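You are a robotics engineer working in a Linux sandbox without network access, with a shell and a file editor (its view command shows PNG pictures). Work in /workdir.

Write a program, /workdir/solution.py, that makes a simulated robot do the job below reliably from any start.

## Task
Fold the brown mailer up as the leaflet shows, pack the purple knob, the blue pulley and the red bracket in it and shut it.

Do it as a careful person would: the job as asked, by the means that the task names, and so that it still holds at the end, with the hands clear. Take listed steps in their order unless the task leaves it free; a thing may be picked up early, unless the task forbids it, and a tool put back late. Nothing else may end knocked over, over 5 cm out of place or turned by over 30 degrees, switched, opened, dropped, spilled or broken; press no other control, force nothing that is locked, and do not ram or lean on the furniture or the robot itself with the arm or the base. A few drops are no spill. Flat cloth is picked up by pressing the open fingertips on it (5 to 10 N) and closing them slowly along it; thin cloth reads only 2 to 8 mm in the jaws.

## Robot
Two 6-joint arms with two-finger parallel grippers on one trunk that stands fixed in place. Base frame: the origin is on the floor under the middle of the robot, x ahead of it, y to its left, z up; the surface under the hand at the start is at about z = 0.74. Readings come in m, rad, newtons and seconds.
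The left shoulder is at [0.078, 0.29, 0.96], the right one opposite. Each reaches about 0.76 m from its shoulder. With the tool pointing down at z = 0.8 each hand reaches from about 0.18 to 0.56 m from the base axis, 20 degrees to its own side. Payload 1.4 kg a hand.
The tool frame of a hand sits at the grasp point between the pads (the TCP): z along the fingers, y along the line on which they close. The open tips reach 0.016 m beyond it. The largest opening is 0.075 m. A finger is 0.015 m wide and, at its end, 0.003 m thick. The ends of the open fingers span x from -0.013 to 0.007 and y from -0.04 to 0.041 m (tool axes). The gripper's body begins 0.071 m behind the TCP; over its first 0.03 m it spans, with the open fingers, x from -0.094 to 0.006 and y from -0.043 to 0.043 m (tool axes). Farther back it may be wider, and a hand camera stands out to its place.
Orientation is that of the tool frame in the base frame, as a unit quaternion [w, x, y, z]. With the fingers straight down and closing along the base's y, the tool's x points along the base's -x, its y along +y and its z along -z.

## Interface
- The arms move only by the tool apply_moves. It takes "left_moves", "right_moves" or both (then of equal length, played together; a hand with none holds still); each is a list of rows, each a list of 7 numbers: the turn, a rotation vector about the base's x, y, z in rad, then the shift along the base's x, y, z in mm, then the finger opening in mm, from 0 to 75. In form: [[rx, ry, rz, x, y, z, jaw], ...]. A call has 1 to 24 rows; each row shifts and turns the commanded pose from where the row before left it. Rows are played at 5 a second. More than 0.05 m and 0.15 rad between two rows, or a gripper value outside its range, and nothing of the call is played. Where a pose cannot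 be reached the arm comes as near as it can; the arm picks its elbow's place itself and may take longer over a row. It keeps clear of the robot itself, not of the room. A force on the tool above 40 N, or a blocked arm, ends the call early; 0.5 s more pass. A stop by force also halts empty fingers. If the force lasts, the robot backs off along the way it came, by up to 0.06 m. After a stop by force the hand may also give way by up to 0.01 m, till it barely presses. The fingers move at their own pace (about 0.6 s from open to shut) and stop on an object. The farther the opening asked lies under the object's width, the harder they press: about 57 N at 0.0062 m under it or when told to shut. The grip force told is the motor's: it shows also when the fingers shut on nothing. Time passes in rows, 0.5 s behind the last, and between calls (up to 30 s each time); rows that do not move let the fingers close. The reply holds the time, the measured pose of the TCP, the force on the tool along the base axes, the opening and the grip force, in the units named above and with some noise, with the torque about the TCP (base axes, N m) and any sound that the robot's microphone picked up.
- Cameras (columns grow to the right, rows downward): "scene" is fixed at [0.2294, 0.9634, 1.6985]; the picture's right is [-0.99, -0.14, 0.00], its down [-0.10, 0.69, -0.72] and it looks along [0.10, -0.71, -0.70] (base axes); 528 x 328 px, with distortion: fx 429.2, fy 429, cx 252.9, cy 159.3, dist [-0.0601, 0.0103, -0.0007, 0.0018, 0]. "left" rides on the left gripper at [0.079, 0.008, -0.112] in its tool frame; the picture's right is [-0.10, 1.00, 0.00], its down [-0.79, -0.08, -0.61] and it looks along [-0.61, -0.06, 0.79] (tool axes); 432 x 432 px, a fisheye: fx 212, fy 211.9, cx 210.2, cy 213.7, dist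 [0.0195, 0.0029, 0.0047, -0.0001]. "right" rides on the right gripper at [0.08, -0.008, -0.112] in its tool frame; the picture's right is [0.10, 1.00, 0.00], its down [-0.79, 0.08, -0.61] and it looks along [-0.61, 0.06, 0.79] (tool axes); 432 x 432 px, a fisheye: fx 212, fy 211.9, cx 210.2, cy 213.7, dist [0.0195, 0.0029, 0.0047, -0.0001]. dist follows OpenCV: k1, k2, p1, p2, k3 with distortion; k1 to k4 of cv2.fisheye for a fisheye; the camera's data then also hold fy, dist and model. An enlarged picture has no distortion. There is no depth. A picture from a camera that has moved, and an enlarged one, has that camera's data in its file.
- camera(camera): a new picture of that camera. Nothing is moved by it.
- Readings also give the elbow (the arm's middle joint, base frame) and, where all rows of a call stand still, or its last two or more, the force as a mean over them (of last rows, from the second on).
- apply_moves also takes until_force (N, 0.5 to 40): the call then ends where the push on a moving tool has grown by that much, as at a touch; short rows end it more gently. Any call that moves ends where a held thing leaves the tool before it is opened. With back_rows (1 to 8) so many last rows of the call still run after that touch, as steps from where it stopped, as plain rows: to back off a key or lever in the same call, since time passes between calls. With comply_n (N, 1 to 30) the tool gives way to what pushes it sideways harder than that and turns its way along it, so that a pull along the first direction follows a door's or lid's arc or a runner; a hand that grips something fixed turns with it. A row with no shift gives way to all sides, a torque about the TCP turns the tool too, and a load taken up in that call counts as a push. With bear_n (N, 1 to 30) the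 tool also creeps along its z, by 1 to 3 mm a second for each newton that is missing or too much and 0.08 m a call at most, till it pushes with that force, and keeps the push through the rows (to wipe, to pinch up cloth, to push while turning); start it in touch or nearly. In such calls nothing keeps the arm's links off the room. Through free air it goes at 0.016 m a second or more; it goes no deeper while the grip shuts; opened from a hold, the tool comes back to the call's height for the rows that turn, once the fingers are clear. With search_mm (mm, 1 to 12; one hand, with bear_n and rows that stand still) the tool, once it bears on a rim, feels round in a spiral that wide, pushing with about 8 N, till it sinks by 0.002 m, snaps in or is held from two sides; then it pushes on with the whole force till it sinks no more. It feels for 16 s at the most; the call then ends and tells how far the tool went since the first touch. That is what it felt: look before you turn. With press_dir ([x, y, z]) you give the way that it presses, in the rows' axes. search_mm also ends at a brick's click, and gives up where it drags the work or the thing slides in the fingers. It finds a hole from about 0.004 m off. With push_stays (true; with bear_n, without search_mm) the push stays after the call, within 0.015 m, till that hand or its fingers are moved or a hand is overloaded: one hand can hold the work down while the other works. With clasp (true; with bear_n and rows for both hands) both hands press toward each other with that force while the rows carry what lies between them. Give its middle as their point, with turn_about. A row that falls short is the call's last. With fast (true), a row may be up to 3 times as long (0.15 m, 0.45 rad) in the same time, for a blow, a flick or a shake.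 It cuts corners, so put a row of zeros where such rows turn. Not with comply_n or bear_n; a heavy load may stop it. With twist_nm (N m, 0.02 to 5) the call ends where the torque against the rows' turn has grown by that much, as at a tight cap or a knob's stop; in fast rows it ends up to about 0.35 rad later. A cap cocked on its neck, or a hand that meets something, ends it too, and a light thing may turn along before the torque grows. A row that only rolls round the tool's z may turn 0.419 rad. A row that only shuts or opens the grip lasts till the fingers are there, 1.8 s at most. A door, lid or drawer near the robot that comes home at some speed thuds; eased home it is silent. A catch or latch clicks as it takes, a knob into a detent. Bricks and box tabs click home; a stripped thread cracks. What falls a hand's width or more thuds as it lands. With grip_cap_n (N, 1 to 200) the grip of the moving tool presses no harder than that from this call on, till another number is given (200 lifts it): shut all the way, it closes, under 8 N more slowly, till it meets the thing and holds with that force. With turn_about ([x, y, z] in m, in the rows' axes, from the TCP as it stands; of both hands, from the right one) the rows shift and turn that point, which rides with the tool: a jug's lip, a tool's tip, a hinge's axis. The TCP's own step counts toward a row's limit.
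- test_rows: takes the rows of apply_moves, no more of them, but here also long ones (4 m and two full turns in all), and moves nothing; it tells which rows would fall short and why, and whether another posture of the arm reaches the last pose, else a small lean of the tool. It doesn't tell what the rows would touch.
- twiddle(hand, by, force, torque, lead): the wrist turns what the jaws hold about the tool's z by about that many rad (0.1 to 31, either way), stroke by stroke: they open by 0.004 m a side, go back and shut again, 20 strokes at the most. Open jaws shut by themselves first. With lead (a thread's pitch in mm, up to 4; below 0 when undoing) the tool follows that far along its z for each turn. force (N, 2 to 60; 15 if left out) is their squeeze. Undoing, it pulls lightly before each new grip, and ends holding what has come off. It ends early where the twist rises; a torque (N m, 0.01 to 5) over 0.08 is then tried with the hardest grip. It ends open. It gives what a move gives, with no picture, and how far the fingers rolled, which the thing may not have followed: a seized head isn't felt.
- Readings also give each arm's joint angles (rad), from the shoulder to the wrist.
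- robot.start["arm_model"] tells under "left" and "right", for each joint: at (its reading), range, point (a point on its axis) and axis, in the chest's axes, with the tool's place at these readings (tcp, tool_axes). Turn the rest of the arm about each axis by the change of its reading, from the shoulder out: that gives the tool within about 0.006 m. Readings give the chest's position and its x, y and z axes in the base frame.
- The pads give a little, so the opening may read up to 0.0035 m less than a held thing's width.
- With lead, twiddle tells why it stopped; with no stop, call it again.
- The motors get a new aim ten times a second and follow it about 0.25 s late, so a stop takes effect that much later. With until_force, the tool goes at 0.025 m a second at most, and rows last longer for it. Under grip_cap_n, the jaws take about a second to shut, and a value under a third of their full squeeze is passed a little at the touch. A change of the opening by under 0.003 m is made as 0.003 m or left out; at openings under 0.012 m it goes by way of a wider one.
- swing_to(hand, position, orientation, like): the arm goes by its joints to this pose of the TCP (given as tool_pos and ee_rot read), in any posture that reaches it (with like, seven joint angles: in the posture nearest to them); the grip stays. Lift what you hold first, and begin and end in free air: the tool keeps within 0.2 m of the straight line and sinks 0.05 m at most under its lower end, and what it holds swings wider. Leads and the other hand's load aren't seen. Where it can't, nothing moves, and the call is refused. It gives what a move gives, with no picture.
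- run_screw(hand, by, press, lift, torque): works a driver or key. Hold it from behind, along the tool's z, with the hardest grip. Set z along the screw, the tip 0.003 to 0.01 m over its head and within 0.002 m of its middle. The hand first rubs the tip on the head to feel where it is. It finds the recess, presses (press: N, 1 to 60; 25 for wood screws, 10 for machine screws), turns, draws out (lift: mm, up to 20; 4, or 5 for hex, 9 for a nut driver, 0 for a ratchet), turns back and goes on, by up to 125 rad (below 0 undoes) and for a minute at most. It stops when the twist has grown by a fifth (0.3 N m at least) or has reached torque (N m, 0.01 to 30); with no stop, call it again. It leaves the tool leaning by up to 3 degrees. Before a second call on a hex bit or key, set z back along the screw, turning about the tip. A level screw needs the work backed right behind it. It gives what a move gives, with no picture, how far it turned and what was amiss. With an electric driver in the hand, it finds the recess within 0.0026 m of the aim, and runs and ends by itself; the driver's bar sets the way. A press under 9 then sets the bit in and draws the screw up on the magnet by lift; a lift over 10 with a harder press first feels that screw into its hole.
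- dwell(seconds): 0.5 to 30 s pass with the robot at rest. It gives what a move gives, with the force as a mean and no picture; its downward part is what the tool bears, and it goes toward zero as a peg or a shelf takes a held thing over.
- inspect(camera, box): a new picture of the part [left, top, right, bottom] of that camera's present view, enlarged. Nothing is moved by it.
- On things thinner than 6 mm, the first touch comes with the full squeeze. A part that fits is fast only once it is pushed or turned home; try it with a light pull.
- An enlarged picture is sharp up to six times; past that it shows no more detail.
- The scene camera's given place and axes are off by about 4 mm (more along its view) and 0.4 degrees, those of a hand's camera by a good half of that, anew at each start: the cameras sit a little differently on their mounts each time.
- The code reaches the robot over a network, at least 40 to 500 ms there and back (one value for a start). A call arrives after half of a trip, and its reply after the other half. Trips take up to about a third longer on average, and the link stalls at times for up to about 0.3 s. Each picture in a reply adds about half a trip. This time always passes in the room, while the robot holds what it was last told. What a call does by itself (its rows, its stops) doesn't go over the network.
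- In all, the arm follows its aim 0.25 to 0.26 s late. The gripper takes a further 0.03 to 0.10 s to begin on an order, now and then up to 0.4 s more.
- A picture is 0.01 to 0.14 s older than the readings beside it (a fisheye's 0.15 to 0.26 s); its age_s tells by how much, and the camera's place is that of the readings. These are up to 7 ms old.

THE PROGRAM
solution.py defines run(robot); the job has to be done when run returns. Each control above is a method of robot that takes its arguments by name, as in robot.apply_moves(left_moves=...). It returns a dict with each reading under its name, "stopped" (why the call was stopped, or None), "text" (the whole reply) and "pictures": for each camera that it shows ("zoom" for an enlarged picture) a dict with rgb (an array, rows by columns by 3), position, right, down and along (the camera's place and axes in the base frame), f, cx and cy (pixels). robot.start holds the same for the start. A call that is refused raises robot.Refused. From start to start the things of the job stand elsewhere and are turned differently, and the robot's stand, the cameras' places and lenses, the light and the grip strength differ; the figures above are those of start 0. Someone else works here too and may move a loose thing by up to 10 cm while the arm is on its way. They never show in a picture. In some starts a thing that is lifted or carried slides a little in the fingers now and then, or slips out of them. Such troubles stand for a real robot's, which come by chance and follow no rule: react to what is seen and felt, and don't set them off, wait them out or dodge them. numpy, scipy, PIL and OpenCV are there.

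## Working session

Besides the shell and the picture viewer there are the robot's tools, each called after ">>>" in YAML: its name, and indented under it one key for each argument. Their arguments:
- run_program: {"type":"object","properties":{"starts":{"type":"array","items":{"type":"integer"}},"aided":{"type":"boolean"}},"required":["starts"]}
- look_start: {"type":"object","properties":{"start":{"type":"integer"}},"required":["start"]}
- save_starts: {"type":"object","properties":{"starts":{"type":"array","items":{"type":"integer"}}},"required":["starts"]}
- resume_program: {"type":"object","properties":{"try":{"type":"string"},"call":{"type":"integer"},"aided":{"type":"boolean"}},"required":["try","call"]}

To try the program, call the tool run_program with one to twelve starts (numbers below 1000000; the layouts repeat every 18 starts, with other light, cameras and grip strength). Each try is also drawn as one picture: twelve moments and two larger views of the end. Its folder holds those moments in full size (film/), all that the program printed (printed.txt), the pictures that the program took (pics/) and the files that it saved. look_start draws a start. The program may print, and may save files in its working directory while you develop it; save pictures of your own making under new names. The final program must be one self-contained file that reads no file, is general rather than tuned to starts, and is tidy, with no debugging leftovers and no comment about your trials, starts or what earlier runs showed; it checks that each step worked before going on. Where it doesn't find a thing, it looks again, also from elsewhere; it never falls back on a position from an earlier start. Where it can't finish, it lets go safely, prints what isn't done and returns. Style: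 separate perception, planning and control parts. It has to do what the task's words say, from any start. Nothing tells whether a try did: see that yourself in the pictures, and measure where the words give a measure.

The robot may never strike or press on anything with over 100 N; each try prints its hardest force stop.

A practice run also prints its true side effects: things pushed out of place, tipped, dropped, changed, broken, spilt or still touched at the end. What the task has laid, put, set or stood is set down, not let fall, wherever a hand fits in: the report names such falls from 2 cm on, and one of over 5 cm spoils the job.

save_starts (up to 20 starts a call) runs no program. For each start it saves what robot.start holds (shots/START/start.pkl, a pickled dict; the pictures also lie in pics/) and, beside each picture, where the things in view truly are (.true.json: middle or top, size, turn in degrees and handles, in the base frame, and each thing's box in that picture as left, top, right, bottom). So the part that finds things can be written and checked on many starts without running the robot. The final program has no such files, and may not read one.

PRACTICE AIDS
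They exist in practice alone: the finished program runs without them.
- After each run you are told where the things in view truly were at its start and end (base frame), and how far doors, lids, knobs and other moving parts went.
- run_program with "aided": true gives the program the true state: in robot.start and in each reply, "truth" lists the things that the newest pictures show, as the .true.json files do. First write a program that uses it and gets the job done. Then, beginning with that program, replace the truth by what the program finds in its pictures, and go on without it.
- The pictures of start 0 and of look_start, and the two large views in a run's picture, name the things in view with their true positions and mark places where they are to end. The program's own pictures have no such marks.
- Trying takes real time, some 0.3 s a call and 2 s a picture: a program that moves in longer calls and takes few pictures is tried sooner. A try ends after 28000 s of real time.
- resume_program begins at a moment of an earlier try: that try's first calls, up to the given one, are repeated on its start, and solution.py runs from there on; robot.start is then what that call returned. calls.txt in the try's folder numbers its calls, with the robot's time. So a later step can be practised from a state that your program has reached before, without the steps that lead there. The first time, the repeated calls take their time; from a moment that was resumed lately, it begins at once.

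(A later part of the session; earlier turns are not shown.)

```bash
cd /workdir; wc -l src/*.py; cat src/7_steps.py
```

```text
   132 src/1_geometry.py
   263 src/2_models.py
   332 src/3_perception.py
   227 src/4_control.py
   349 src/5_planning.py
   174 src/6_bench.py
   567 src/7_steps.py
    95 src/9_job.py
  2139 total
# ======================================================================================
# The steps of the job
# ======================================================================================


class LongWalls:
    """One hand steers the lid by a wing; the other holds the floor, creases the back wall and takes the front wall."""

    LIFT = 120

    def __init__(self, bench, hand, place):
        self.bench, self.hand, self.helper, self.place = bench, hand, bench.other(hand), place
        self.grip = WingGrip(hand)

    def steer(self, back, wing=0, lid=0, twist=30, frame=None, **options):
        return self.grip.aim(self.bench.box.pose if frame is None else frame, back, wing, twist, lid, **options)

    def take_wing(self):
        self.grip = WingGrip(self.hand)
        if self.bench.box["back"] < 25:
            self.pry_wing()
        else:
            self.pinch_raised_wing()
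        self.bench.confirm_hold(self.hand, "wing", ONE_CARD)

    def pry_wing(self):
        """Pries the flat wing up by its edge, slips a finger under it and pinches it."""
        bench, hand, helper, grip = self.bench, self.hand, self.helper, self.grip
        before = bench.box.pose
        bench.move({hand: [grip.pry(before, 150, 110, step=40)],
                    helper: [bench.reach(helper).beside(pressing_lid(helper, before)[0], (-15, 50, 80), 40)]}, wait=1)
        bench.look(bench.hands)
        frame = bench.box.pose
        if not near(frame, before, 25, 10):
            raise Setback("the mailer has been moved")

        def edge(*spot, **options):
            return grip.pry(frame, *spot, **options)

        holding = pressing_lid(helper, frame)
        bench.move({hand: [edge(145, 15), edge(145, 0, step=8), edge(145, 0, down(5))], helper: holding}, back=0)
        if bench.box[hand.own("wing")] < 9:
            seat = [edge(138, 0, (0, -3, -5)), edge(135, 0, (0, -6, -5)), edge(135, 0, (0, -9, -4)), edge(135, 0, (0, -9.5, -3))]
            arc = [edge(WING_V - 1 + 49 * cosd(angle), 49 * sind(angle), (0, -9.5, 0), 4) for angle in (4, 10, 20, 31, 42)]
            aims = seat + arc + [edge(128, 33), edge(146, 30)]
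            bench.move({hand: aims, helper: [holding[-1].but(push=holding[-1].push - 0.4 * aim.push * (1, 1, 0)) for aim in aims]},
                       **hand.own_folds(wing=17))
        pinch = grip.pinch(frame)
        bench.move({hand: [edge(148, 25), grip.fork(frame, 152, 25, step=30), grip.fork(frame, 144, 2), grip.fork(frame, 143, 2, down(2)),
                           grip.fork(frame, 130, 2, (0, -3, -1), 5), grip.fork(frame, 119, 7, (0, -2, 0), 5),
                           pinch.but(jaw=8, step=5), pinch]}, wait=3, **hand.own_folds(wing=35))

    def pinch_raised_wing(self):
        bench, hand, box = self.bench, self.hand, self.bench.box
        astride = self.grip.raising(Room(bench.mat), [box.pose], box["back"], box[hand.own("wing")], box["lid"])[0].but(jaw=44)
        off = astride.backed_off(55)
        bench.move({hand: [bench.reach(hand).beside(off, (-30, 20, 50)), off, astride, astride.but(jaw=10), astride.but(jaw=0)]}, wait=3)

    def bring_to_place(self):
        """Raises the lid clear of what stands behind it and slides the mailer to where both hands reach it well."""
        bench, hand, helper, room = self.bench, self.hand, self.helper, Room(self.bench.mat)
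        self.take_wing()
        start, on_floor = bench.box.pose, pressing_floor(helper, bench.box.pose)
        bench.move({helper: [helper.aim.eased(), bench.reach(helper).beside(helper.aim, (0, 0, 25))] + on_floor})
        rising = [self.grip.raising(room, [start], back)[0] for back in (20, 33, 46, 60, 75, 92) if back > bench.box["back"]]
        carrying = self.grip.raising(room, [blend(start, self.place, share) for share in (0, 0.5, 1)], 55, 20)[0]
        bench.move({hand: rising}, back=86, lid=6, **hand.own_folds(wing=10))
        bench.driver.dwell(8)
        bench.move({hand: self.grip.raising(room, [start], 75) + [carrying]}, wait=2, back=50, lid=5, **hand.own_folds(wing=20))
        bench.move({helper: [on_floor[1], bench.reach(helper).beside(on_floor[1], (10, 50, 110))]})
        for _ in range(3):
            grip = inverse(bench.box.pose) @ hand.aim.pose
            way = [shift(z=3) @ blend(bench.box.pose, self.place, share) for share in (0.1, 0.5, 0.9)] + [self.place]
            bench.move({hand: [Aim(pose @ grip, step=12) for pose in way],
                        helper: [Reach(helper, self.place).pose(LOOKOUT, step=40)]}, wait=2, pose=self.place)
            bench.look([helper], SLIGHTLY_RAISED)
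            bench.expect(laid_flat(bench.box.pose))
            if near(bench.box.pose, self.place, 15, 5):
                self.grip.refit(bench.box.pose, 55, 20)
                return
        raise Setback("the mailer does not follow the hand")

    def crease_back(self):
        """Card springs back by almost half, so the wall is folded right over and pressed."""
        bench, hand, helper = self.bench, self.hand, self.helper
        reach = bench.reach(helper)
        turn = attitude(-30, -22, 25)
        on_floor = pressing(helper, bench.box.pose, -30, 0, turn, 17)
        bench.move({helper: [reach.tip((-50, 40, 100), turn)] + on_floor})
        bench.move({hand: [self.steer(75, 12, twist=25), self.steer(94, 4, push=down(3))]}, back=94, **hand.own_folds(wing=4))
        bench.move({hand: [self.steer(96, 4, push=down(6))],
                    helper: [on_floor[1], reach.tip((-42, 0, 22), turn), reach.tip((-70, 40, 60), turn),
                             reach.tip((-100, 190, 120), attitude(-40, -15, 30))]})
        turn = attitude(-55, 0, 22)
        bench.move({hand: [self.steer(back, 0, lid, push=down(6)) for back, lid in ((110, -2), (124, -4), (138, -6))],
                    helper: [reach.tip((-40, 240, 120), turn), reach.tip((45, 220, 90), turn)]},
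                   back=133, **hand.own_folds(wing=0))

        def on_wall(back, force, gap=0):
            spot = transform(panel_pose("back", {"back": back}), [BACK_U + 49, 30, -gap]) + [4 * sind(back), 0, 0]
            return reach.tip(spot, turn, push=force * np.array([-sind(back + 6), 0, cosd(back + 6)]), step=30 if gap else 8)

        bench.move({helper: [reach.tip((42, 130, 70), turn), on_wall(135, 0, 16), on_wall(136, 3)]})
        for back, force in ((141, 7), (145, 11), (149, 15), (153, 19)):
            bench.move({helper: [on_wall(back, force)], hand: [self.steer(back, -2, -6, push=(0.35 * force, 0, -4))]},
                       wait=6, back=back - 6)
        bench.driver.dwell(8)
        bench.move({hand: [self.steer(142, 0, -6, push=down(5))],
                    helper: [on_wall(146, 0), on_wall(140, 0, 25), reach.tip((36, 130, 70), turn), reach.tip((30, 230, 100), turn)]},
                   back=136, lid=-3, back_ear=-24, back_ear_r=-24)
        bench.move({hand: [self.steer(125, 0, -4, push=down(4)), self.steer(105, 0, -3, push=down(2)), self.steer(90, 2, -1)],
                    helper: [reach.tip((-60, 250, 160), turn)]}, back=90)
        bench.look_out([helper])
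        self.grip.refit(bench.box.pose, 90, 2)

    def fold_front(self):
        """The flat front wall can only be taken in the air; both hands fold it up as they set the mailer down."""
        bench, hand, helper = self.bench, self.hand, self.helper
        if not hand.hold:
            self.take_wing()
        start = bench.box.pose
        air = shift(-10, 15 * hand.side, self.LIFT) @ self.place @ make_pose(rot_z(18 * hand.side))
        bench.move({hand: [self.steer(78, 5, frame=shift(z=20) @ start), self.steer(69, 7, frame=shift(z=50) @ start),
                           self.steer(60, 8, frame=air, step=20)],
                    helper: [Reach(helper, air).pose(viewing((-170, 270, 150), (0, 0, 40)), 46, step=40)]},
                   wait=2, pose=shift(z=-12) @ air @ tilt(10), back=70)
        bench.look([helper], IN_THE_AIR)
        level = self.fork_front()
        grip = FrontGrip(helper)
        offset, steering, folding = inverse(air) @ level, [], []
        for share in np.linspace(0, 1, 15)[1:]:
            frame = blend(air, shift(z=self.LIFT) @ self.place, ramp(share, 0.3, 0.9))
            frame = shift(z=-self.LIFT * ramp(share, 0.3, 1)) @ frame
            steering.append(self.steer(60 + 24 * share, 8 - 5 * share, frame=frame, step=40))
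            frame = frame @ blend(offset, np.eye(4), min(1, 1.5 * share)) @ tilt(26 * (1 - share))
            folding.append(grip.aim(frame, np.interp(share, [0, 0.3, 0.8], [14, 50, 90]), step=40))
        bench.move({hand: steering, helper: folding}, pose=self.place, back=84, front=90)
        bench.move({hand: [self.steer(84, -10)], helper: [folding[-1].but(push=down(8))]}, wait=5, **hand.own_folds(wing=0))
        bench.release(hand)

    def fork_front(self):
        """Takes the front wall between the open jaws; returns the mailer's frame without its tilt."""
        bench, helper = self.bench, self.helper
        turn = square_attitude(-90, -50, 22)

        def frames():
            level = bench.box.pose @ tilt(-np.degrees(np.arcsin(-bench.box.pose[2, 0])))
            return level, transform(inverse(level) @ bench.box.panel("front"), [-120, FrontGrip.SPOT * helper.side, CARD / 2])

        def fork(ahead, up, step=30):
            level, edge = frames()
            tip = [edge[0] + ahead, FrontGrip.SPOT, edge[2] + up]
            return Reach(helper, level).pose(make_pose(turn, tip - turn @ PAD_MIDDLE), 46, step=step)

        bench.move({helper: [fork(-45, 60), fork(-25, 25)]})
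        bench.look([helper], IN_THE_AIR)
        level, seated = frames()[0], fork(28, 0, 10)
        pinch = FrontGrip(helper).aim(level @ tilt(26), 14)
        bench.move({helper: [fork(-16, 2), seated]})
        bench.move({helper: [seated.towards(pinch, 0.7).but(jaw=40), pinch.but(jaw=12), pinch]},
                   wait=3, pose=level @ tilt(26), back=84, front=14)
        bench.confirm_hold(helper, "front wall", ONE_CARD)
        return level


class SideWall:
    """One hand folds in the ears of its side, rolls the side flap over them and locks its tabs in the floor."""

    # An ear's angle, and the tool's attitude at that angle.
    EAR_ATTITUDES = {"front_ear": ((-15, 0, -2, 16), (55, 0, -17, 18), (152, 0, -22, 21)),
                     "back_ear": ((-65, 68, 12, 42), (-15, 68, -3, 42), (152, 68, -33, 41))}

    def __init__(self, bench, hand):
        self.bench, self.hand, self.helper = bench, hand, bench.other(hand)

    def walls(self):
        return {crease: self.bench.box[crease] for crease in ("front", "back", "lid")}

    def fold_ear(self, ear, approach, retreat, farthest, seconds):
        """Folds an ear far over and holds it there, so that it springs back to a right angle."""
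        bench, hand, reach = self.bench, self.hand, self.bench.reach(self.hand)
        keys = np.array(self.EAR_ATTITUDES[ear], float)
        spot = (np.sign(PANELS[ear].outline[0, 0]) * (BACK_U + 30), WALL_V + 42)

        def push(angle, force=1.5):
            folds = {**self.walls(), ear: angle}
            tool = behind(ear, folds, spot, attitude(*(np.interp(angle, keys[:, 0], keys[:, k]) for k in (1, 2, 3))))
            return reach.pose(tool, push=force * panel_pose(ear, folds)[:3, 2])

        start = min(bench.box[hand.own(ear)], 0)
        first, last = push(start - 20, 0), push(100, 0)
        bench.move({hand: [reach.beside(first, offset) for offset in approach] + [first]})
        bench.move({hand: [push(angle) for angle in np.linspace(start, farthest, 10)]}, **hand.own_folds(**{ear: farthest}))
        bench.driver.dwell(seconds)
        bench.move({hand: [push(125, 0), last, reach.beside(last, retreat)]}, **hand.own_folds(**{ear: 90}))

    def fold_ears(self):
        self.fold_ear("front_ear", [(0, 30, 90), (0, 10, 55)], (0, 20, 45), 152, 2)
        self.fold_ear("back_ear", [(-60, 45, 25), (0, 40, 5)], (-5, 50, 25), 160, 7)

    def low(self, v, z, step=30):
        return self.bench.reach(self.hand).tip((-32, v, z), attitude(0, -10, np.interp(v, [205, 240], [46, 34])), step=step)

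    def curl(self, outer, top=0, inner=0, lean=None, jaw=0, gap=None, force=0, step=12):
        lean = np.interp(outer, [30, 60, 90], [50, 45, 30]) if lean is None else lean
        tool, jaw = curl_pose(outer, top, inner, lean, jaw, gap)
        normal = panel_pose("inner", {"outer": outer, "top": top, "inner": inner})[:3, 2]
        return self.bench.reach(self.hand).pose(tool, jaw, force * normal, step)

    def get_under_flap(self, lifting, lifted):
        """By these aims the helper lifts the flap's edge off the table; then it lowers the flap onto the finger."""
        bench, hand, helper = self.bench, self.hand, self.helper
        resting, before = helper.aim, bench.box
        under, curls = self.low(205, 5, 10), [self.curl(outer) for outer in (16, 21, 26, 30)]
        bench.move({hand: [self.low(215, 100), self.low(245, 45), self.low(238, 5)], helper: lifting}, pose=lifted.pose, **lifted.folds)
        bench.move({hand: [under]})
        bench.move({hand: curls, helper: lifting[-2::-1] + [resting]}, pose=before.pose, **{**before.folds, hand.own("outer"): 28})

    def nudge_back(self, angle):
        """The ears and the lifting draw the back wall open; a push on the lid sets it nearly upright again."""
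        bench, hand, reach = self.bench, self.hand, self.bench.reach(self.hand)
        lid = bench.box["lid"]

        def push(back, lid_angle, force=0):
            return reach.pose(behind("lid", {"back": back, "lid": lid_angle}, (195, 76), attitude(0, 0, 50)), push=(-force, 0, 0))

        first, last = push(bench.box["back"] - 9, min(lid, 0)), push(79, 0)
        bench.move({hand: [reach.tip((10, 210, 120), attitude(0, 0, 50)), reach.beside(first, (0, 90, 0)), first]})
        bench.move({hand: [push(angle - 6, lid, 1), push(angle, lid + 3, 1.5)]}, wait=4, back=angle)
        bench.move({hand: [push(angle - 3, lid), last, reach.beside(last, (0, 95, 0))]}, back=angle - 3)

    def set_back_upright(self):
        """The flap clears the wing only while the wall leans back a little, and the ear only while it leans no more."""
        bench = self.bench
        for angle in (88, 91, 94):
            self.nudge_back(angle)
            bench.look_out([self.hand])
            if bench.box["back"] > 83:
                return
        raise Setback("the back wall does not stay up")

    def roll(self):
        bench, hand, reach = self.bench, self.hand, self.bench.reach(self.hand)
        bench.move({hand: [self.curl(outer, force=1) for outer in (40, 52, 64, 77, 90)]}, **hand.own_folds(outer=90))
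        bench.move({hand: [self.curl(90, 20, lean=28, force=2.5), self.curl(90, 45, lean=25, jaw=25, force=3),
< truncated lines 256-294 >
...bench.box.pose))
        pose = bench.box.pose
        bench.move({helper: [grip.aim(pose, 88), grip.aim(pose, 88, down(12))]}, front=88)
        self.fold_ears()
        bench.expect(back=bench.box["back"] - 12)
        bench.look_out([hand])
        pose = bench.box.pose
        grip.refit(pose)
        lifting = [grip.aim(shift(z=z) @ pose, 88, step=20) for z in (0, 18, 35, 50)]
        self.get_under_flap(lifting, Box(pose @ tilt(24), {"front": 64}))
        bench.move({hand: [self.curl(36, force=1), self.curl(46, force=1)], helper: [grip.aim(pose, 92, down(12))]},
                   wait=3, front=92, **hand.own_folds(outer=46))
        bench.move({hand: [self.curl(30), self.curl(12), self.low(245, 10), self.low(250, 70)]},
                   **hand.own_folds(outer=18))
        self.set_back_upright()
        bench.move({hand: [self.low(230, 130), self.low(245, 30), self.low(235, 5), self.low(205, 5, 10), self.curl(25)]})
        self.roll()
        self.lock()

    def fold_second(self, place):
        """The helper holds the finished wall of the other side."""
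        bench, hand, helper = self.bench, self.hand, self.helper
        slide_by_wall(bench, helper, place)
        self.fold_ears()
        bench.look_out([hand])
        hinge = transform(bench.box.pose, (0, 98.3 * helper.side, CARD / 2))
        rolls = [turn_about(hinge, hand.side * bench.box.pose[:3, 0], angle) for angle in (0, 3, 6, 9)]
        self.get_under_flap([helper.aim.eased().but(pose=roll @ helper.aim.pose) for roll in rolls], Box(rolls[-1] @ bench.box.pose))
        self.roll()
        self.lock()
        bench.settle(front=90, back=90)


def take_front_wall(bench, hand, v):
    grip, pose, front = FrontGrip(hand, v), bench.box.pose, bench.box["front"]
    astride = grip.aim(pose, front, jaw=40)
    off = astride.backed_off(60, 30)
    bench.move({hand: [bench.reach(hand).beside(off, (0, 130, 40)), off, astride]})
    bench.move({hand: [astride.but(jaw=12), astride.but(jaw=0), astride.but(jaw=0), grip.aim(pose, front, down(10))]}, wait=2)
    bench.confirm_hold(hand, "front wall", ONE_CARD)


def take_side_wall(bench, hand):
    reach, turn = bench.reach(hand), attitude(0, -28)
    astride = reach.tip((-5, WALL_V, 24), turn, 40, step=14)
    bench.move({hand: [reach.tip((-40, 110, 130), turn, 40), reach.tip((-25, WALL_V, 85), turn, 40), astride,
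                       astride.but(jaw=15), reach.tip((-5, WALL_V, 24), turn)]}, wait=3)
    bench.confirm_hold(hand, "side wall", DOUBLE_WALL)


def slide_by_wall(bench, hand, place):
    """Slides the box by its finished wall on this hand's side, and keeps it pressed down there."""
    helper = bench.other(hand)
    if not hand.hold:
        bench.look_out([hand])
        take_side_wall(bench, hand)
    if helper.hold:
        bench.release(helper, 36, 60)
    start, grip = bench.box.pose, inverse(bench.box.pose) @ hand.aim.pose
    lookout = Reach(helper, start).pose(LOOKOUT, helper.aim.jaw, step=40)
    bench.move({helper: [lookout]})
    way = [shift(z=3) @ start, shift(z=3) @ place, place]
    bench.move({hand: [Aim(pose @ grip, step=16) for pose in way] + [Aim(place @ grip, push=down(10))],
                helper: [Reach(helper, place).pose(LOOKOUT, helper.aim.jaw, step=16)]}, pose=place)
    bench.look([helper])


class Porter:
    """Moves the parts: out of the way before the folding, and into the box after it."""

    GRIP_HEIGHT = 2

    def __init__(self, bench, layout):
        self.bench, self.layout = bench, layout

    def others(self, part):
        return [pose for name, pose in self.bench.parts.items() if name != part.name]

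    def sight(self, part, hand, within):
        """Looks for a part round the place where it should be."""
        pose, overlap = find_part([self.bench.driver.picture(hand)], part, self.bench.parts[part.name][:3, 3], within)
        return pose if overlap > 0.5 else None

    def pick(self, part, box=None):
        """Takes the part from the table and returns the grasp."""
        bench = self.bench
        for _ in range(4):
            believed = bench.parts[part.name]
            hand, room = self.layout.hand_for(believed), Room(bench.mat, self.others(part), box)
            grasp = room.best_grasp(hand, believed[:3, 3], grip_yaws(part, believed))[0]
            halfway, hover = grasp.way_from(hand.aim, believed[:3, 3], Room.HOVER, Room.OPENING, 40)
            bench.move({hand: [halfway, hover, grasp.aim(believed[:3, 3], 70, Room.OPENING)]}, wait=2)
            seen = self.sight(part, hand, 160)
            if seen is None:
                bench.move({hand: [hover]})
                bench.parts[part.name] = Survey(bench).search_part(part)
                continue
            bench.parts[part.name] = seen
            yaw = min(grip_yaws(part, seen), key=lambda option: abs(option - grasp.yaw))
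            if np.linalg.norm((seen - believed)[:3, 3]) < 15 and abs(yaw - grasp.yaw) < 20:
                return self.grip(part, replace(grasp, yaw=yaw))
            bench.move({hand: [hover]})
        raise Setback(f"the {part.name} does not stay in one place")

    def grip(self, part, grasp):
        bench, hand, place = self.bench, grasp.hand, self.bench.parts[part.name][:3, 3]
        astride = grasp.aim(place, self.GRIP_HEIGHT, Room.OPENING, step=8)
        bench.move({hand: [grasp.aim(place, 35, Room.OPENING), astride, astride, astride.but(jaw=0)]}, wait=3)
        bench.confirm_hold(hand, part.name, part.widths)
        return grasp

    def set_down(self, grasp, place, floor=0):
        """Lowers the held part until it stands, opens the jaws a little and leaves."""
        bench, hand = self.bench, grasp.hand
        height = floor + self.GRIP_HEIGHT
        bench.move({hand: [grasp.aim(place, height + 22, step=14), grasp.aim(place, height, step=6),
                           grasp.aim(place, height, push=down(4))]}, wait=1)
        opened = grasp.aim(place, height, hand.width + 9)
        hand.hold = None
        bench.move({hand: [opened.but(jaw=0), opened, opened, grasp.aim(place, 40, opened.jaw, step=12),
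                           grasp.aim(place, Room.HOVER, opened.jaw)]}, wait=2)

    def clear_the_way(self):
        bench = self.bench
        for part in PARTS * 2:
            if self.layout.in_the_way(part, bench.parts[part.name]):
                self.put_aside(part)

    def put_aside(self, part):
        bench = self.bench
        grasp = self.pick(part)
        origin = bench.parts[part.name]
        spot, setting = self.layout.waiting_place(grasp, origin[:3, 3], self.others(part))
        height = Room(bench.mat).carrying_height(origin[:3, 3], spot)
        lifted = grasp.aim(origin[:3, 3], height, step=14)
        bench.move({grasp.hand: [lifted] + setting.way_from(lifted, spot, height, step=20)})
        self.set_down(setting, spot)
        bench.parts[part.name] = on_table(*spot, heading(origin) + setting.yaw - grasp.yaw)
        seen = self.sight(part, grasp.hand, 160)
        bench.parts[part.name] = Survey(bench).search_part(part) if seen is None else seen

    def is_inside(self, part):
        u, v, _ = transform(inverse(self.bench.box.pose), self.bench.parts[part.name][:3, 3])
        return abs(u) < BACK_U and abs(v) < WING_V

    def pack(self, part):
        bench = self.bench
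        bench.move({hand: [beside_box(hand, bench.box.pose, Room.OPENING)] for hand in bench.hands})
        grasp = self.pick(part, bench.box.pose)
        hand, origin = grasp.hand, bench.parts[part.name][:3, 3]
        placing = Grasp(hand, heading(bench.box.pose), Room.PACKING_LEAN)
        slot, before_slot = (transform(bench.box.pose, (*part.slot, 0) + np.array(offset)) for offset in ((0, 0, 0), (-8, 0, 0)))
        bench.move({hand: [grasp.aim(origin, Room.HOVER, step=14), beside_box(hand, bench.box.pose),
                           placing.aim(before_slot, 80, step=20)]})
        self.set_down(placing, slot, CARD)
        bench.parts[part.name] = on_table(*slot[:2])
        seen = self.sight(part, hand, 80)
        bench.move({hand: [beside_box(hand, bench.box.pose, hand.aim.jaw)]})
        bench.parts[part.name] = Survey(bench).search_part(part) if seen is None else seen
        if not self.is_inside(part):
            raise Setback(f"the {part.name} did not land in the box")


class Lid:
    """Bends the tuck flap and the wings in and shuts the lid with the tuck flap held back."""

    def __init__(self, bench, hand):
        self.bench, self.hand, self.helper = bench, hand, bench.other(hand)
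        self.bent = set()

    def stance(self):
        return {crease: self.bench.box[crease] for crease in ("back", "lid")}

    def hold_lid(self):
        bench, hand, reach = self.bench, self.hand, self.bench.reach(self.hand)
        turn = square_attitude(86, 0, 48)
        tool = make_pose(turn, transform(panel_pose("lid", self.stance()), [LID_U + 85, 66, CARD / 2]) - turn @ PAD_MIDDLE)
        astride = reach.pose(tool, 50, step=20)
        off = astride.backed_off(75)
        bench.move({hand: [reach.beside(off, (-70, 40, 0)), reach.beside(off, (0, 25, 0)), astride]})
        bench.move({hand: [astride.but(jaw=12), astride.but(jaw=0), astride.but(jaw=0), reach.pose(tool, push=down(7))]}, wait=2)
        bench.confirm_hold(hand, "lid", ONE_CARD)

    def bend(self, hand, aims, **options):
        """Moves one hand while the other, which holds the box, pushes against it."""
        holder = self.bench.other(hand)
        self.bench.move({hand: aims, holder: [holder.aim.but(push=holder.aim.push + 0.8 * (hand.aim.push - aim.push)) for aim in aims]},
                        **options)

    def bend_tuck(self, hand):
        bench, reach = self.bench, self.bench.reach(hand)

        def push(angle, force=0, jaw=50, gap=0):
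            folds = {**self.stance(), "tuck": angle}
            turn = square_attitude(np.interp(angle, [0, 90], [80, 74]), np.interp(angle, [0, 20, 50], [10, 8, 0]),
                                   np.interp(angle, [0, 40, 90, 130], [40, 34, 20, 18]))
            tool = behind("tuck", folds, (TUCK_U + 44, 18), turn, jaw, 1, gap)
            return reach.pose(tool, jaw, force * panel_pose("tuck", folds)[:3, 2], 12)

        first, last = push(0, gap=14), push(70)
        bench.move({hand: [reach.beside(first, (-90, 110, 30)), reach.beside(first, (0, 110, 30)), first.but(step=25)]})
        self.bend(hand, [push(0), push(8, 4.5), push(18, 6), push(30, 6), push(44, 6), push(58, 6), push(72, 6), push(86, 5.5),
                         push(100, 5), push(114, 4.5, 44), push(126, 4, 38)], wait=2, tuck=126)
        bench.driver.dwell(6)
        self.bend(hand, [push(110, 2, 44), push(90, 1), last, reach.beside(last, (0, 90, 20))], tuck=76)

    def bend_wing(self, hand):
        bench, reach = self.bench, self.bench.reach(hand)

        def push(angle, force=0, jaw=60, gap=0):
            folds = {**self.stance(), "wing": angle}
            turn = square_attitude(84, np.interp(angle, [90, 150], [-2, -9]), np.interp(angle, [90, 150], [54, 56]))
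            tool = behind("wing", folds, (LID_U + 54, WING_V + 42), turn, jaw, 1, gap)
            return reach.pose(tool, jaw, force * panel_pose("wing", folds)[:3, 2], 12)

        first, last = push(0, gap=14), push(90)
        bench.move({hand: [reach.beside(first, (-10, 50, 40)), reach.beside(first, (0, 40, 20)), first.but(step=25)]})
        self.bend(hand, [push(0), push(8, 2.8), push(18, 4), push(30, 4), push(44, 4), push(58, 4), push(72, 4), push(86, 3.6),
                         push(103, 3.2), push(120, 3, 50), push(138, 2, 36), push(150, 1, 26), push(160, 0, 18)],
                  wait=2, **hand.own_folds(wing=160))
        bench.driver.dwell(6)
        self.bend(hand, [push(140, 1, 34), push(115, 1, 50), last, reach.beside(last, (0, 40, 15))], **hand.own_folds(wing=94))

    def bend_in(self, hand, flap, bend, view, enough):
        """Bends a flap until a look shows that it stays in."""
        bench = self.bench
        for _ in range(3):
            bend(hand)
            bench.look_out([hand])
            if view is not LOOKOUT:
                bench.expect(**{flap: bench.box[flap]})
                bench.look_out([hand], view)
                bench.move({hand: [bench.reach(hand).pose(LOOKOUT, hand.aim.jaw, step=40)]})
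            if bench.box[flap] > enough:
                self.bent.add(flap)
                return
        raise Setback(f"a flap of the lid does not stay bent on the {hand.name} side")

    def bend_flaps(self):
        """The lid can be held only beside a wing that is still flat; for the last wing the front wall is held."""
        bench, hand, helper = self.bench, self.hand, self.helper
        bench.look_out(bench.hands)
        if helper.own("wing") not in self.bent:
            self.hold_lid()
            bench.look([helper])
            if "tuck" not in self.bent:
                self.bend_in(helper, "tuck", self.bend_tuck, LOOKOUT, 55)
            self.bend_in(helper, helper.own("wing"), self.bend_wing, ALONG_SIDE, 78)
        take_front_wall(bench, helper, 30)
        if hand.hold:
            bench.release(hand, 50, 75)
        bench.look_out([hand])
        self.bend_in(hand, hand.own("wing"), self.bend_wing, ALONG_SIDE, 78)
        bench.release(helper, 36, 50)

    def shut(self):
        bench, hand = self.bench, self.helper
        bench.look_out(bench.hands)
        reach, back, lid, tuck = bench.reach(hand), bench.box["back"], bench.box["lid"], bench.box["tuck"]

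        def cage(lid_angle, tuck_angle, lean, depth, force=0, jaw=None):
            tool, jaw = cage_pose(back, lid_angle, tuck_angle, lean, depth, jaw)
            return reach.pose(tool, jaw, down(force), 10)

        def on_lid(lid_angle, force=0, jaw=62, lean=0, gap=0):
            tool = behind("lid", {"back": back, "lid": lid_angle}, (LID_U + 84, -10), square_attitude(-90, lean, 26), jaw, 1, gap)
            return reach.pose(tool, jaw, down(force), 8)

        first = cage(lid, tuck, 0, 24, jaw=32)
        bench.move({self.hand: [bench.reach(self.hand).pose(viewing((-110, 380, 220), (20, 0, 80)), step=40)],
                    hand: [reach.beside(first, (-110, 60, 20)), reach.beside(first, (-60, 10, 35)), reach.beside(first, (0, 0, 25))]})
        bench.move({hand: [first, cage(lid + 2, 105, 0, 25, 7, 30), cage(lid + 5, 132, 0, 30, 7)]}, tuck=140)
        bench.move({hand: [cage(angle, 132, lean, 30, force) for angle, lean, force
                           in ((14, 0, 7), (24, -2, 6), (36, -8, 5), (48, -16, 4), (60, -24, 3), (70, -30, 3), (76, -33, 3))]},
                   wait=2, lid=72)
        bench.move({hand: [on_lid(76, 3, 50, -18), on_lid(77, 4)]}, tuck=100)
        bench.move({hand: [on_lid(83, 5), on_lid(90, 6), on_lid(91, 14)]}, lid=91, tuck=92)
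        bench.driver.dwell(10)
        bench.move({hand: [on_lid(91), on_lid(91, gap=50)]})
        bench.look_out(bench.hands)
        if bench.box["lid"] < 82:
            raise Setback("the lid does not stay shut")
```

```bash
cd /workdir; sed -n 250,298p src/7_steps.py; cat src/9_job.py src/6_bench.py
```

```text
                   **hand.own_folds(inner=60))

        def astride(v, z, jaw, push=NO_PUSH, step=30):
            return reach.tip((-22, v, z), attitude(0, -24), jaw, push=push, step=step)

        bench.move({hand: [astride(82.7, 22, 34), astride(82.7, 3, 34, step=6), astride(82.7, 3, 34, down(6))]}, wait=1)
        bench.move({hand: [astride(82.7, 5, 34), astride(87.7, 5, 20), astride(WALL_V, 5, 0)]}, wait=4,
                   **hand.own_folds(top=75, inner=105, front_ear=90, back_ear=90))
        width = hand.width
        bench.move({hand: [astride(WALL_V, 5, width + 1), astride(WALL_V, 3, width + 1, down(6))]}, wait=6)
        bench.move({hand: [astride(WALL_V, 5, 30), astride(WALL_V, 5, 30), reach.beside(astride(WALL_V, 5, 30), (-6, 0, 68))]})
        if not DOUBLE_WALL[0] < width < DOUBLE_WALL[1]:
            raise Setback(f"the {hand.name} inner wall did not go down: the jaws closed to {width:.1f} mm")

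    def lock(self):
        """Presses on the wall's top till both tabs click into their slots."""
        bench, hand, reach = self.bench, self.hand, self.bench.reach(self.hand)
        turn, clicks = attitude(-65, -18, 8), bench.driver.clicks
        for u in (-5, -30, 12):
            above = reach.tip((u - 5, 93, 82), turn)
            bench.move({hand: [above, reach.tip((u, 93, 62), turn, step=6), reach.tip((u, 93, 61), turn, push=down(19))]}, wait=5)
            bench.move({hand: [reach.tip((u, 93, 62), turn), above]})
            if bench.driver.clicks >= clicks + 2:
                bench.settle(**hand.own_folds(outer=90, top=81, inner=98, front_ear=90, back_ear=90))
                return
        raise Setback(f"the tabs of the {hand.name} wall did not click")

    def fold_first(self):
        """The helper holds the front wall."""
        bench, hand, helper = self.bench, self.hand, self.helper
        bench.look_out([hand])
        if not helper.hold:
            take_front_wall(bench, helper, FrontGrip.SPOT)
        grip = FrontGrip(helper)
        bench.expect(front=grip.refit(bench.box.pose))
        pose = bench.box.pose
        bench.move({helper: [grip.aim(pose, 88), grip.aim(pose, 88, down(12))]}, front=88)
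        self.fold_ears()
        bench.expect(back=bench.box["back"] - 12)
        bench.look_out([hand])
        pose = bench.box.pose
        grip.refit(pose)
        lifting = [grip.aim(shift(z=z) @ pose, 88, step=20) for z in (0, 18, 35, 50)]
        self.get_under_flap(lifting, Box(pose @ tilt(24), {"front": 64}))
        bench.move({hand: [self.curl(36, force=1), self.curl(46, force=1)], helper: [grip.aim(pose, 92, down(12))]},
                   wait=3, front=92, **hand.own_folds(outer=46))
        bench.move({hand: [self.curl(30), self.curl(12), self.low(245, 10), self.low(250, 70)]},
                   **hand.own_folds(outer=18))
        self.set_back_upright()
# ======================================================================================
# The job
# ======================================================================================


class Job:
    """Does the steps in their order and tries a step again after a setback."""

    ATTEMPTS = 3

    def __init__(self, robot):
        self.bench = Bench(robot)
        self.layout = self.long_walls = self.lid = None
        self.done = 0

    def steps(self):
        return [("finding the mailer and the parts", self.survey), ("making room", self.make_room),
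                ("folding the back wall", self.back_wall), ("folding the front wall", self.front_wall),
                ("folding the first side", self.first_side), ("folding the second side", self.second_side),
                ("packing the parts", self.pack), ("bending the lid's flaps", self.flaps), ("shutting the lid", self.shut)]

    def survey(self):
        survey = Survey(self.bench)
        survey.calibrate()
        survey.find_parts()

    def make_room(self):
        bench = self.bench
        self.layout = Layout(bench.hands, bench.mat, bench.box.pose)
        self.long_walls = LongWalls(bench, self.layout.leader, self.layout.first)
        self.lid = Lid(bench, self.layout.leader)
        bench.move({hand: [Reach(hand, self.layout.packing).tip((-30, 230, 150), attitude(0, -20), step=40)] for hand in bench.hands})
        Porter(bench, self.layout).clear_the_way()

    def back_wall(self):
        if self.bench.box["back"] < 25 and not near(self.bench.box.pose, self.layout.start, 25, 10):
            self.make_room()
        self.long_walls.bring_to_place()
        self.long_walls.crease_back()

    def front_wall(self):
        self.long_walls.fold_front()

    def first_side(self):
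        SideWall(self.bench, self.layout.leader).fold_first()

    def second_side(self):
        SideWall(self.bench, self.layout.follower).fold_second(self.layout.second)

    def pack(self):
        bench, porter = self.bench, Porter(self.bench, self.layout)
        if self.layout.leader.hold:
            slide_by_wall(bench, self.layout.leader, self.layout.packing)
            bench.release(self.layout.leader)
        bench.look_out(bench.hands)
        for part in PARTS:
            if not porter.is_inside(part):
                porter.pack(part)

    def flaps(self):
        self.lid.bend_flaps()

    def shut(self):
        self.lid.shut()

    def recover(self):
        """Sets down what is held, takes both hands out of the way and looks at the mailer anew."""
        try:
            self.bench.withdraw()
            if self.done:
                self.bench.expect(**self.bench.box.folds)
                self.bench.look_out(self.bench.hands)
        except (Setback, self.bench.driver.robot.Refused) as trouble:
            print(f"While recovering: {trouble}")

    def attempt(self, name, step):
        for _ in range(self.ATTEMPTS):
            try:
                step()
                return True
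            except (Setback, self.bench.driver.robot.Refused) as trouble:
                print(f"While {name}: {trouble}")
                self.recover()
        return False

    def run(self):
        steps = self.steps()
        while self.done < len(steps) and self.attempt(*steps[self.done]):
            self.done += 1
        if self.done < len(steps):
            print("Not done:", "; ".join(name for name, _ in steps[self.done:]))


def run(robot):
    Job(robot).run()
# ======================================================================================
# The bench: looking and moving with a belief of where things are
# ======================================================================================

LOOKOUT = viewing((-110, 260, 260), (20, 0, 80))
ALONG_SIDE = viewing((-120, 112, 300), (30, 75, 90))
ONE_CARD = (1.3, 4.0)
DOUBLE_WALL = (6.5, 10.5)


class Bench:
    """The robot at its work, and what it believes of the mailer and the parts."""

    def __init__(self, robot):
        self.driver = Driver(robot)
        self.hands = self.driver.hands
        self.box = Box(on_table(325, 50))
        self.parts = {}
        self.mat = TableMap()
        self.unsure, self.settled = set(), set()

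    def other(self, hand):
        return self.hands[hand.side > 0]

    def reach(self, hand):
        return Reach(hand, self.box.pose)

    def move(self, aims, wait=0, pose=None, **folds):
        """Moves the hands; the mailer is expected to take this pose and these folds."""
        self.unsure.update(folds)
        self.driver.move(aims, wait)
        self.expect(pose, **folds)

    def expect(self, pose=None, **folds):
        self.box = Box(self.box.pose if pose is None else pose, {**self.box.folds, **folds})
        self.unsure.update(folds)

    def settle(self, **folds):
        """These creases are locked and need no more looking at."""
        self.expect(**folds)
        self.settled.update(folds)

    def confirm_hold(self, hand, thing, widths):
        if not widths[0] < hand.width < widths[1]:
            raise Setback(f"the {hand.name} hand missed the {thing}: it closed to {hand.width:.1f} mm")
        hand.hold = Hold(thing, hand.width, hand.tool()[2, 3] if thing in self.parts else None)

    def release(self, hand, jaw=30, distance=60):
        hand.hold = None
        opened = hand.aim.eased().but(jaw=jaw)
        self.move({hand: [hand.aim.eased(), opened, opened, opened.backed_off(distance)]})

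    def withdraw(self):
        """Lowers what the hands hold to the table, lets go and draws both hands back."""
        def drop(hand):
            if hand.hold is None:
                return 0
            if hand.hold.height:
                return hand.aim.pose[2, 3] - hand.hold.height
            return min(transform(self.box.pose, (u, 0, 0))[2] for u in (-BACK_U, BACK_U)) - TABLE

        lowered = {hand: Aim(shift(z=-max(0, drop(hand))) @ hand.aim.pose, hand.aim.jaw, step=10) for hand in self.hands}
        opened = {hand: aim.but(jaw=np.clip(hand.width + 12, 30, 75)) for hand, aim in lowered.items()}
        holders = [hand for hand in self.hands if hand.hold]
        for hand in holders:
            hand.hold = None
        for group in ([hand for hand in self.hands if hand not in holders], holders):
            if group:
                self.move({hand: [lowered[hand], opened[hand], opened[hand], opened[hand].backed_off(70)] for hand in group})

    def look(self, hands, spread=ON_TABLE):
        """Takes pictures from where these hands are and fits the mailer to them."""
        pictures = [self.driver.picture(hand) for hand in hands]
        guess = self.box.placed(laid_flat(self.box.pose)) if spread == ON_TABLE else self.box
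        creases = [crease for crease in PANELS if crease in guess.folds and crease not in self.settled]
        sighting = refit_box(pictures, guess, spread, creases, [crease for crease in creases if crease in self.unsure])
        if not convincing(sighting):
            raise Setback("the mailer is not to be made out")
        self.box, self.unsure = sighting.box, set()
        if spread == ON_TABLE:
            self.box = self.box.placed(laid_flat(self.box.pose))
        return pictures

    def look_out(self, hands, view=LOOKOUT):
        """Looks at the mailer from above its sides."""
        self.move({hand: [Reach(hand, laid_flat(self.box.pose)).pose(view, hand.aim.jaw, step=40)] for hand in hands}, wait=1)
        for hand in hands:
            if hand.astray or np.linalg.norm(hand.tip_error()) > 8:
                self.driver.restate(hand)
        return self.look(hands)


class Survey:
    """Finds the flat mailer and the parts, and calibrates both arms on the mailer's outline."""

    # The TCP's place over the mailer and the tool's attitude.
    VIEWS = (((20, 120, 120), (-10, 0, 25)), ((10, 135, 110), (-90, -10, 0)), ((30, 135, 130), (-60, -8, 44)),
             ((20, 110, 130), (-30, 8, 0)), ((50, 130, 135), (0, -25, 6)), ((20, 170, 160), (80, 0, 45)))
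    FIRST_REACHES = (28, 24, 20, 16, 11, 7, 5, 3, 3)

    def __init__(self, bench):
        self.bench = bench
        self.pictures = []

    def calibrate(self):
        bench, driver = self.bench, self.bench.driver
        self.find_blank()
        x, y = bench.box.pose[:2, 3]
        centre = on_table(max(330, x + 30), np.clip(y, -60, 100))
        for hand in bench.hands:
            hand.arm.sightings.clear()
        self.pictures, misses = [], {}
        bench.move({hand: [Reach(hand, centre).pose(make_pose(TOOL_DOWN, (0, 170, 210)), 75, step=40)] for hand in bench.hands})
        for place, angles in self.VIEWS:
            bench.move({hand: [Reach(hand, centre).pose(make_pose(attitude(*angles), place), 75, step=40)] for hand in bench.hands},
                       wait=2)
            for hand in bench.hands:
                picture = driver.picture(hand)
                seen = self.sight_blank(picture, (60, 60, 16))
                if seen:
                    picture.pose = bench.box.pose @ inverse(seen.pose) @ picture.pose
                    misses[hand] = hand.learn(picture.pose)
                    self.pictures.append(picture)
        for hand in bench.hands:
            if len(misses.get(hand, [])) > 4 and misses[hand].max() > 6:
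                misses[hand] = hand.arm.forget_worst()
            if len(misses.get(hand, [])) < 4 or misses[hand].max() > 6:
                raise Setback("the pictures of the flat mailer disagree")
        for picture in self.pictures:
            bench.mat.mark_bare_mat(picture)
        for polygon in OUTLINE.polygons(bench.box):
            bench.mat.mark_hull(polygon, grow=1)

    def sight_blank(self, picture, spans):
        """The flat mailer where a hand's picture shows it, or None."""
        for searched in (False, True):
            guess = search_box([picture], self.bench.box, spans, (30, 30, 16)) if searched else self.bench.box
            sighting = fit_box([picture], guess, UNCALIBRATED, reaches=self.FIRST_REACHES)
            if sighting.hits >= 75 and sighting.agreement >= 0.72:
                return sighting.box
        return None

    def find_blank(self):
        """The scene camera places the mailer best, where a hand's camera bears it out."""
        bench, spans = self.bench, (150, 300, 48)
        bench.box = Box(on_table(325, 50))
        scene = bench.driver.scene_picture()
        from_scene = fit_box([scene], search_box([scene], bench.box, spans, (30, 30, 16)), reaches=(12, 8, 5, 3, 3))
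        from_hand = next(filter(None, (self.sight_blank(bench.driver.picture(hand), spans) for hand in bench.hands)), None)
        if convincing(from_scene) and (not from_hand or np.linalg.norm((from_hand.pose - from_scene.box.pose)[:3, 3]) < 70):
            bench.box = Box(laid_flat(from_scene.box.pose))
        elif from_hand:
            bench.box = Box(laid_flat(from_hand.pose))
        else:
            raise Setback("the flat mailer is not in sight")

    def find_parts(self):
        for part in PARTS:
            pose, overlap = find_part(self.pictures, part)
            self.bench.parts[part.name] = pose if overlap > 0.55 else self.search_part(part)
            self.bench.mat.mark_hull(transform(self.bench.parts[part.name], part.hull), grow=2)

    def search_part(self, part):
        """Looks over the table from one place after another."""
        bench = self.bench
        for x, y, yaw in ((330, 230, 0), (330, 330, 40), (300, 200, -50), (260, 330, 70)):
            bench.move({hand: [Reach(hand, on_table(0, 0)).pose(make_pose(attitude(yaw), (x, y, 250)), 75, step=40)]
                        for hand in bench.hands})
            pose, overlap = find_part([bench.driver.picture(hand) for hand in bench.hands], part)
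            if overlap > 0.55:
                return pose
        raise Setback(f"the {part.name} is not in sight")
```

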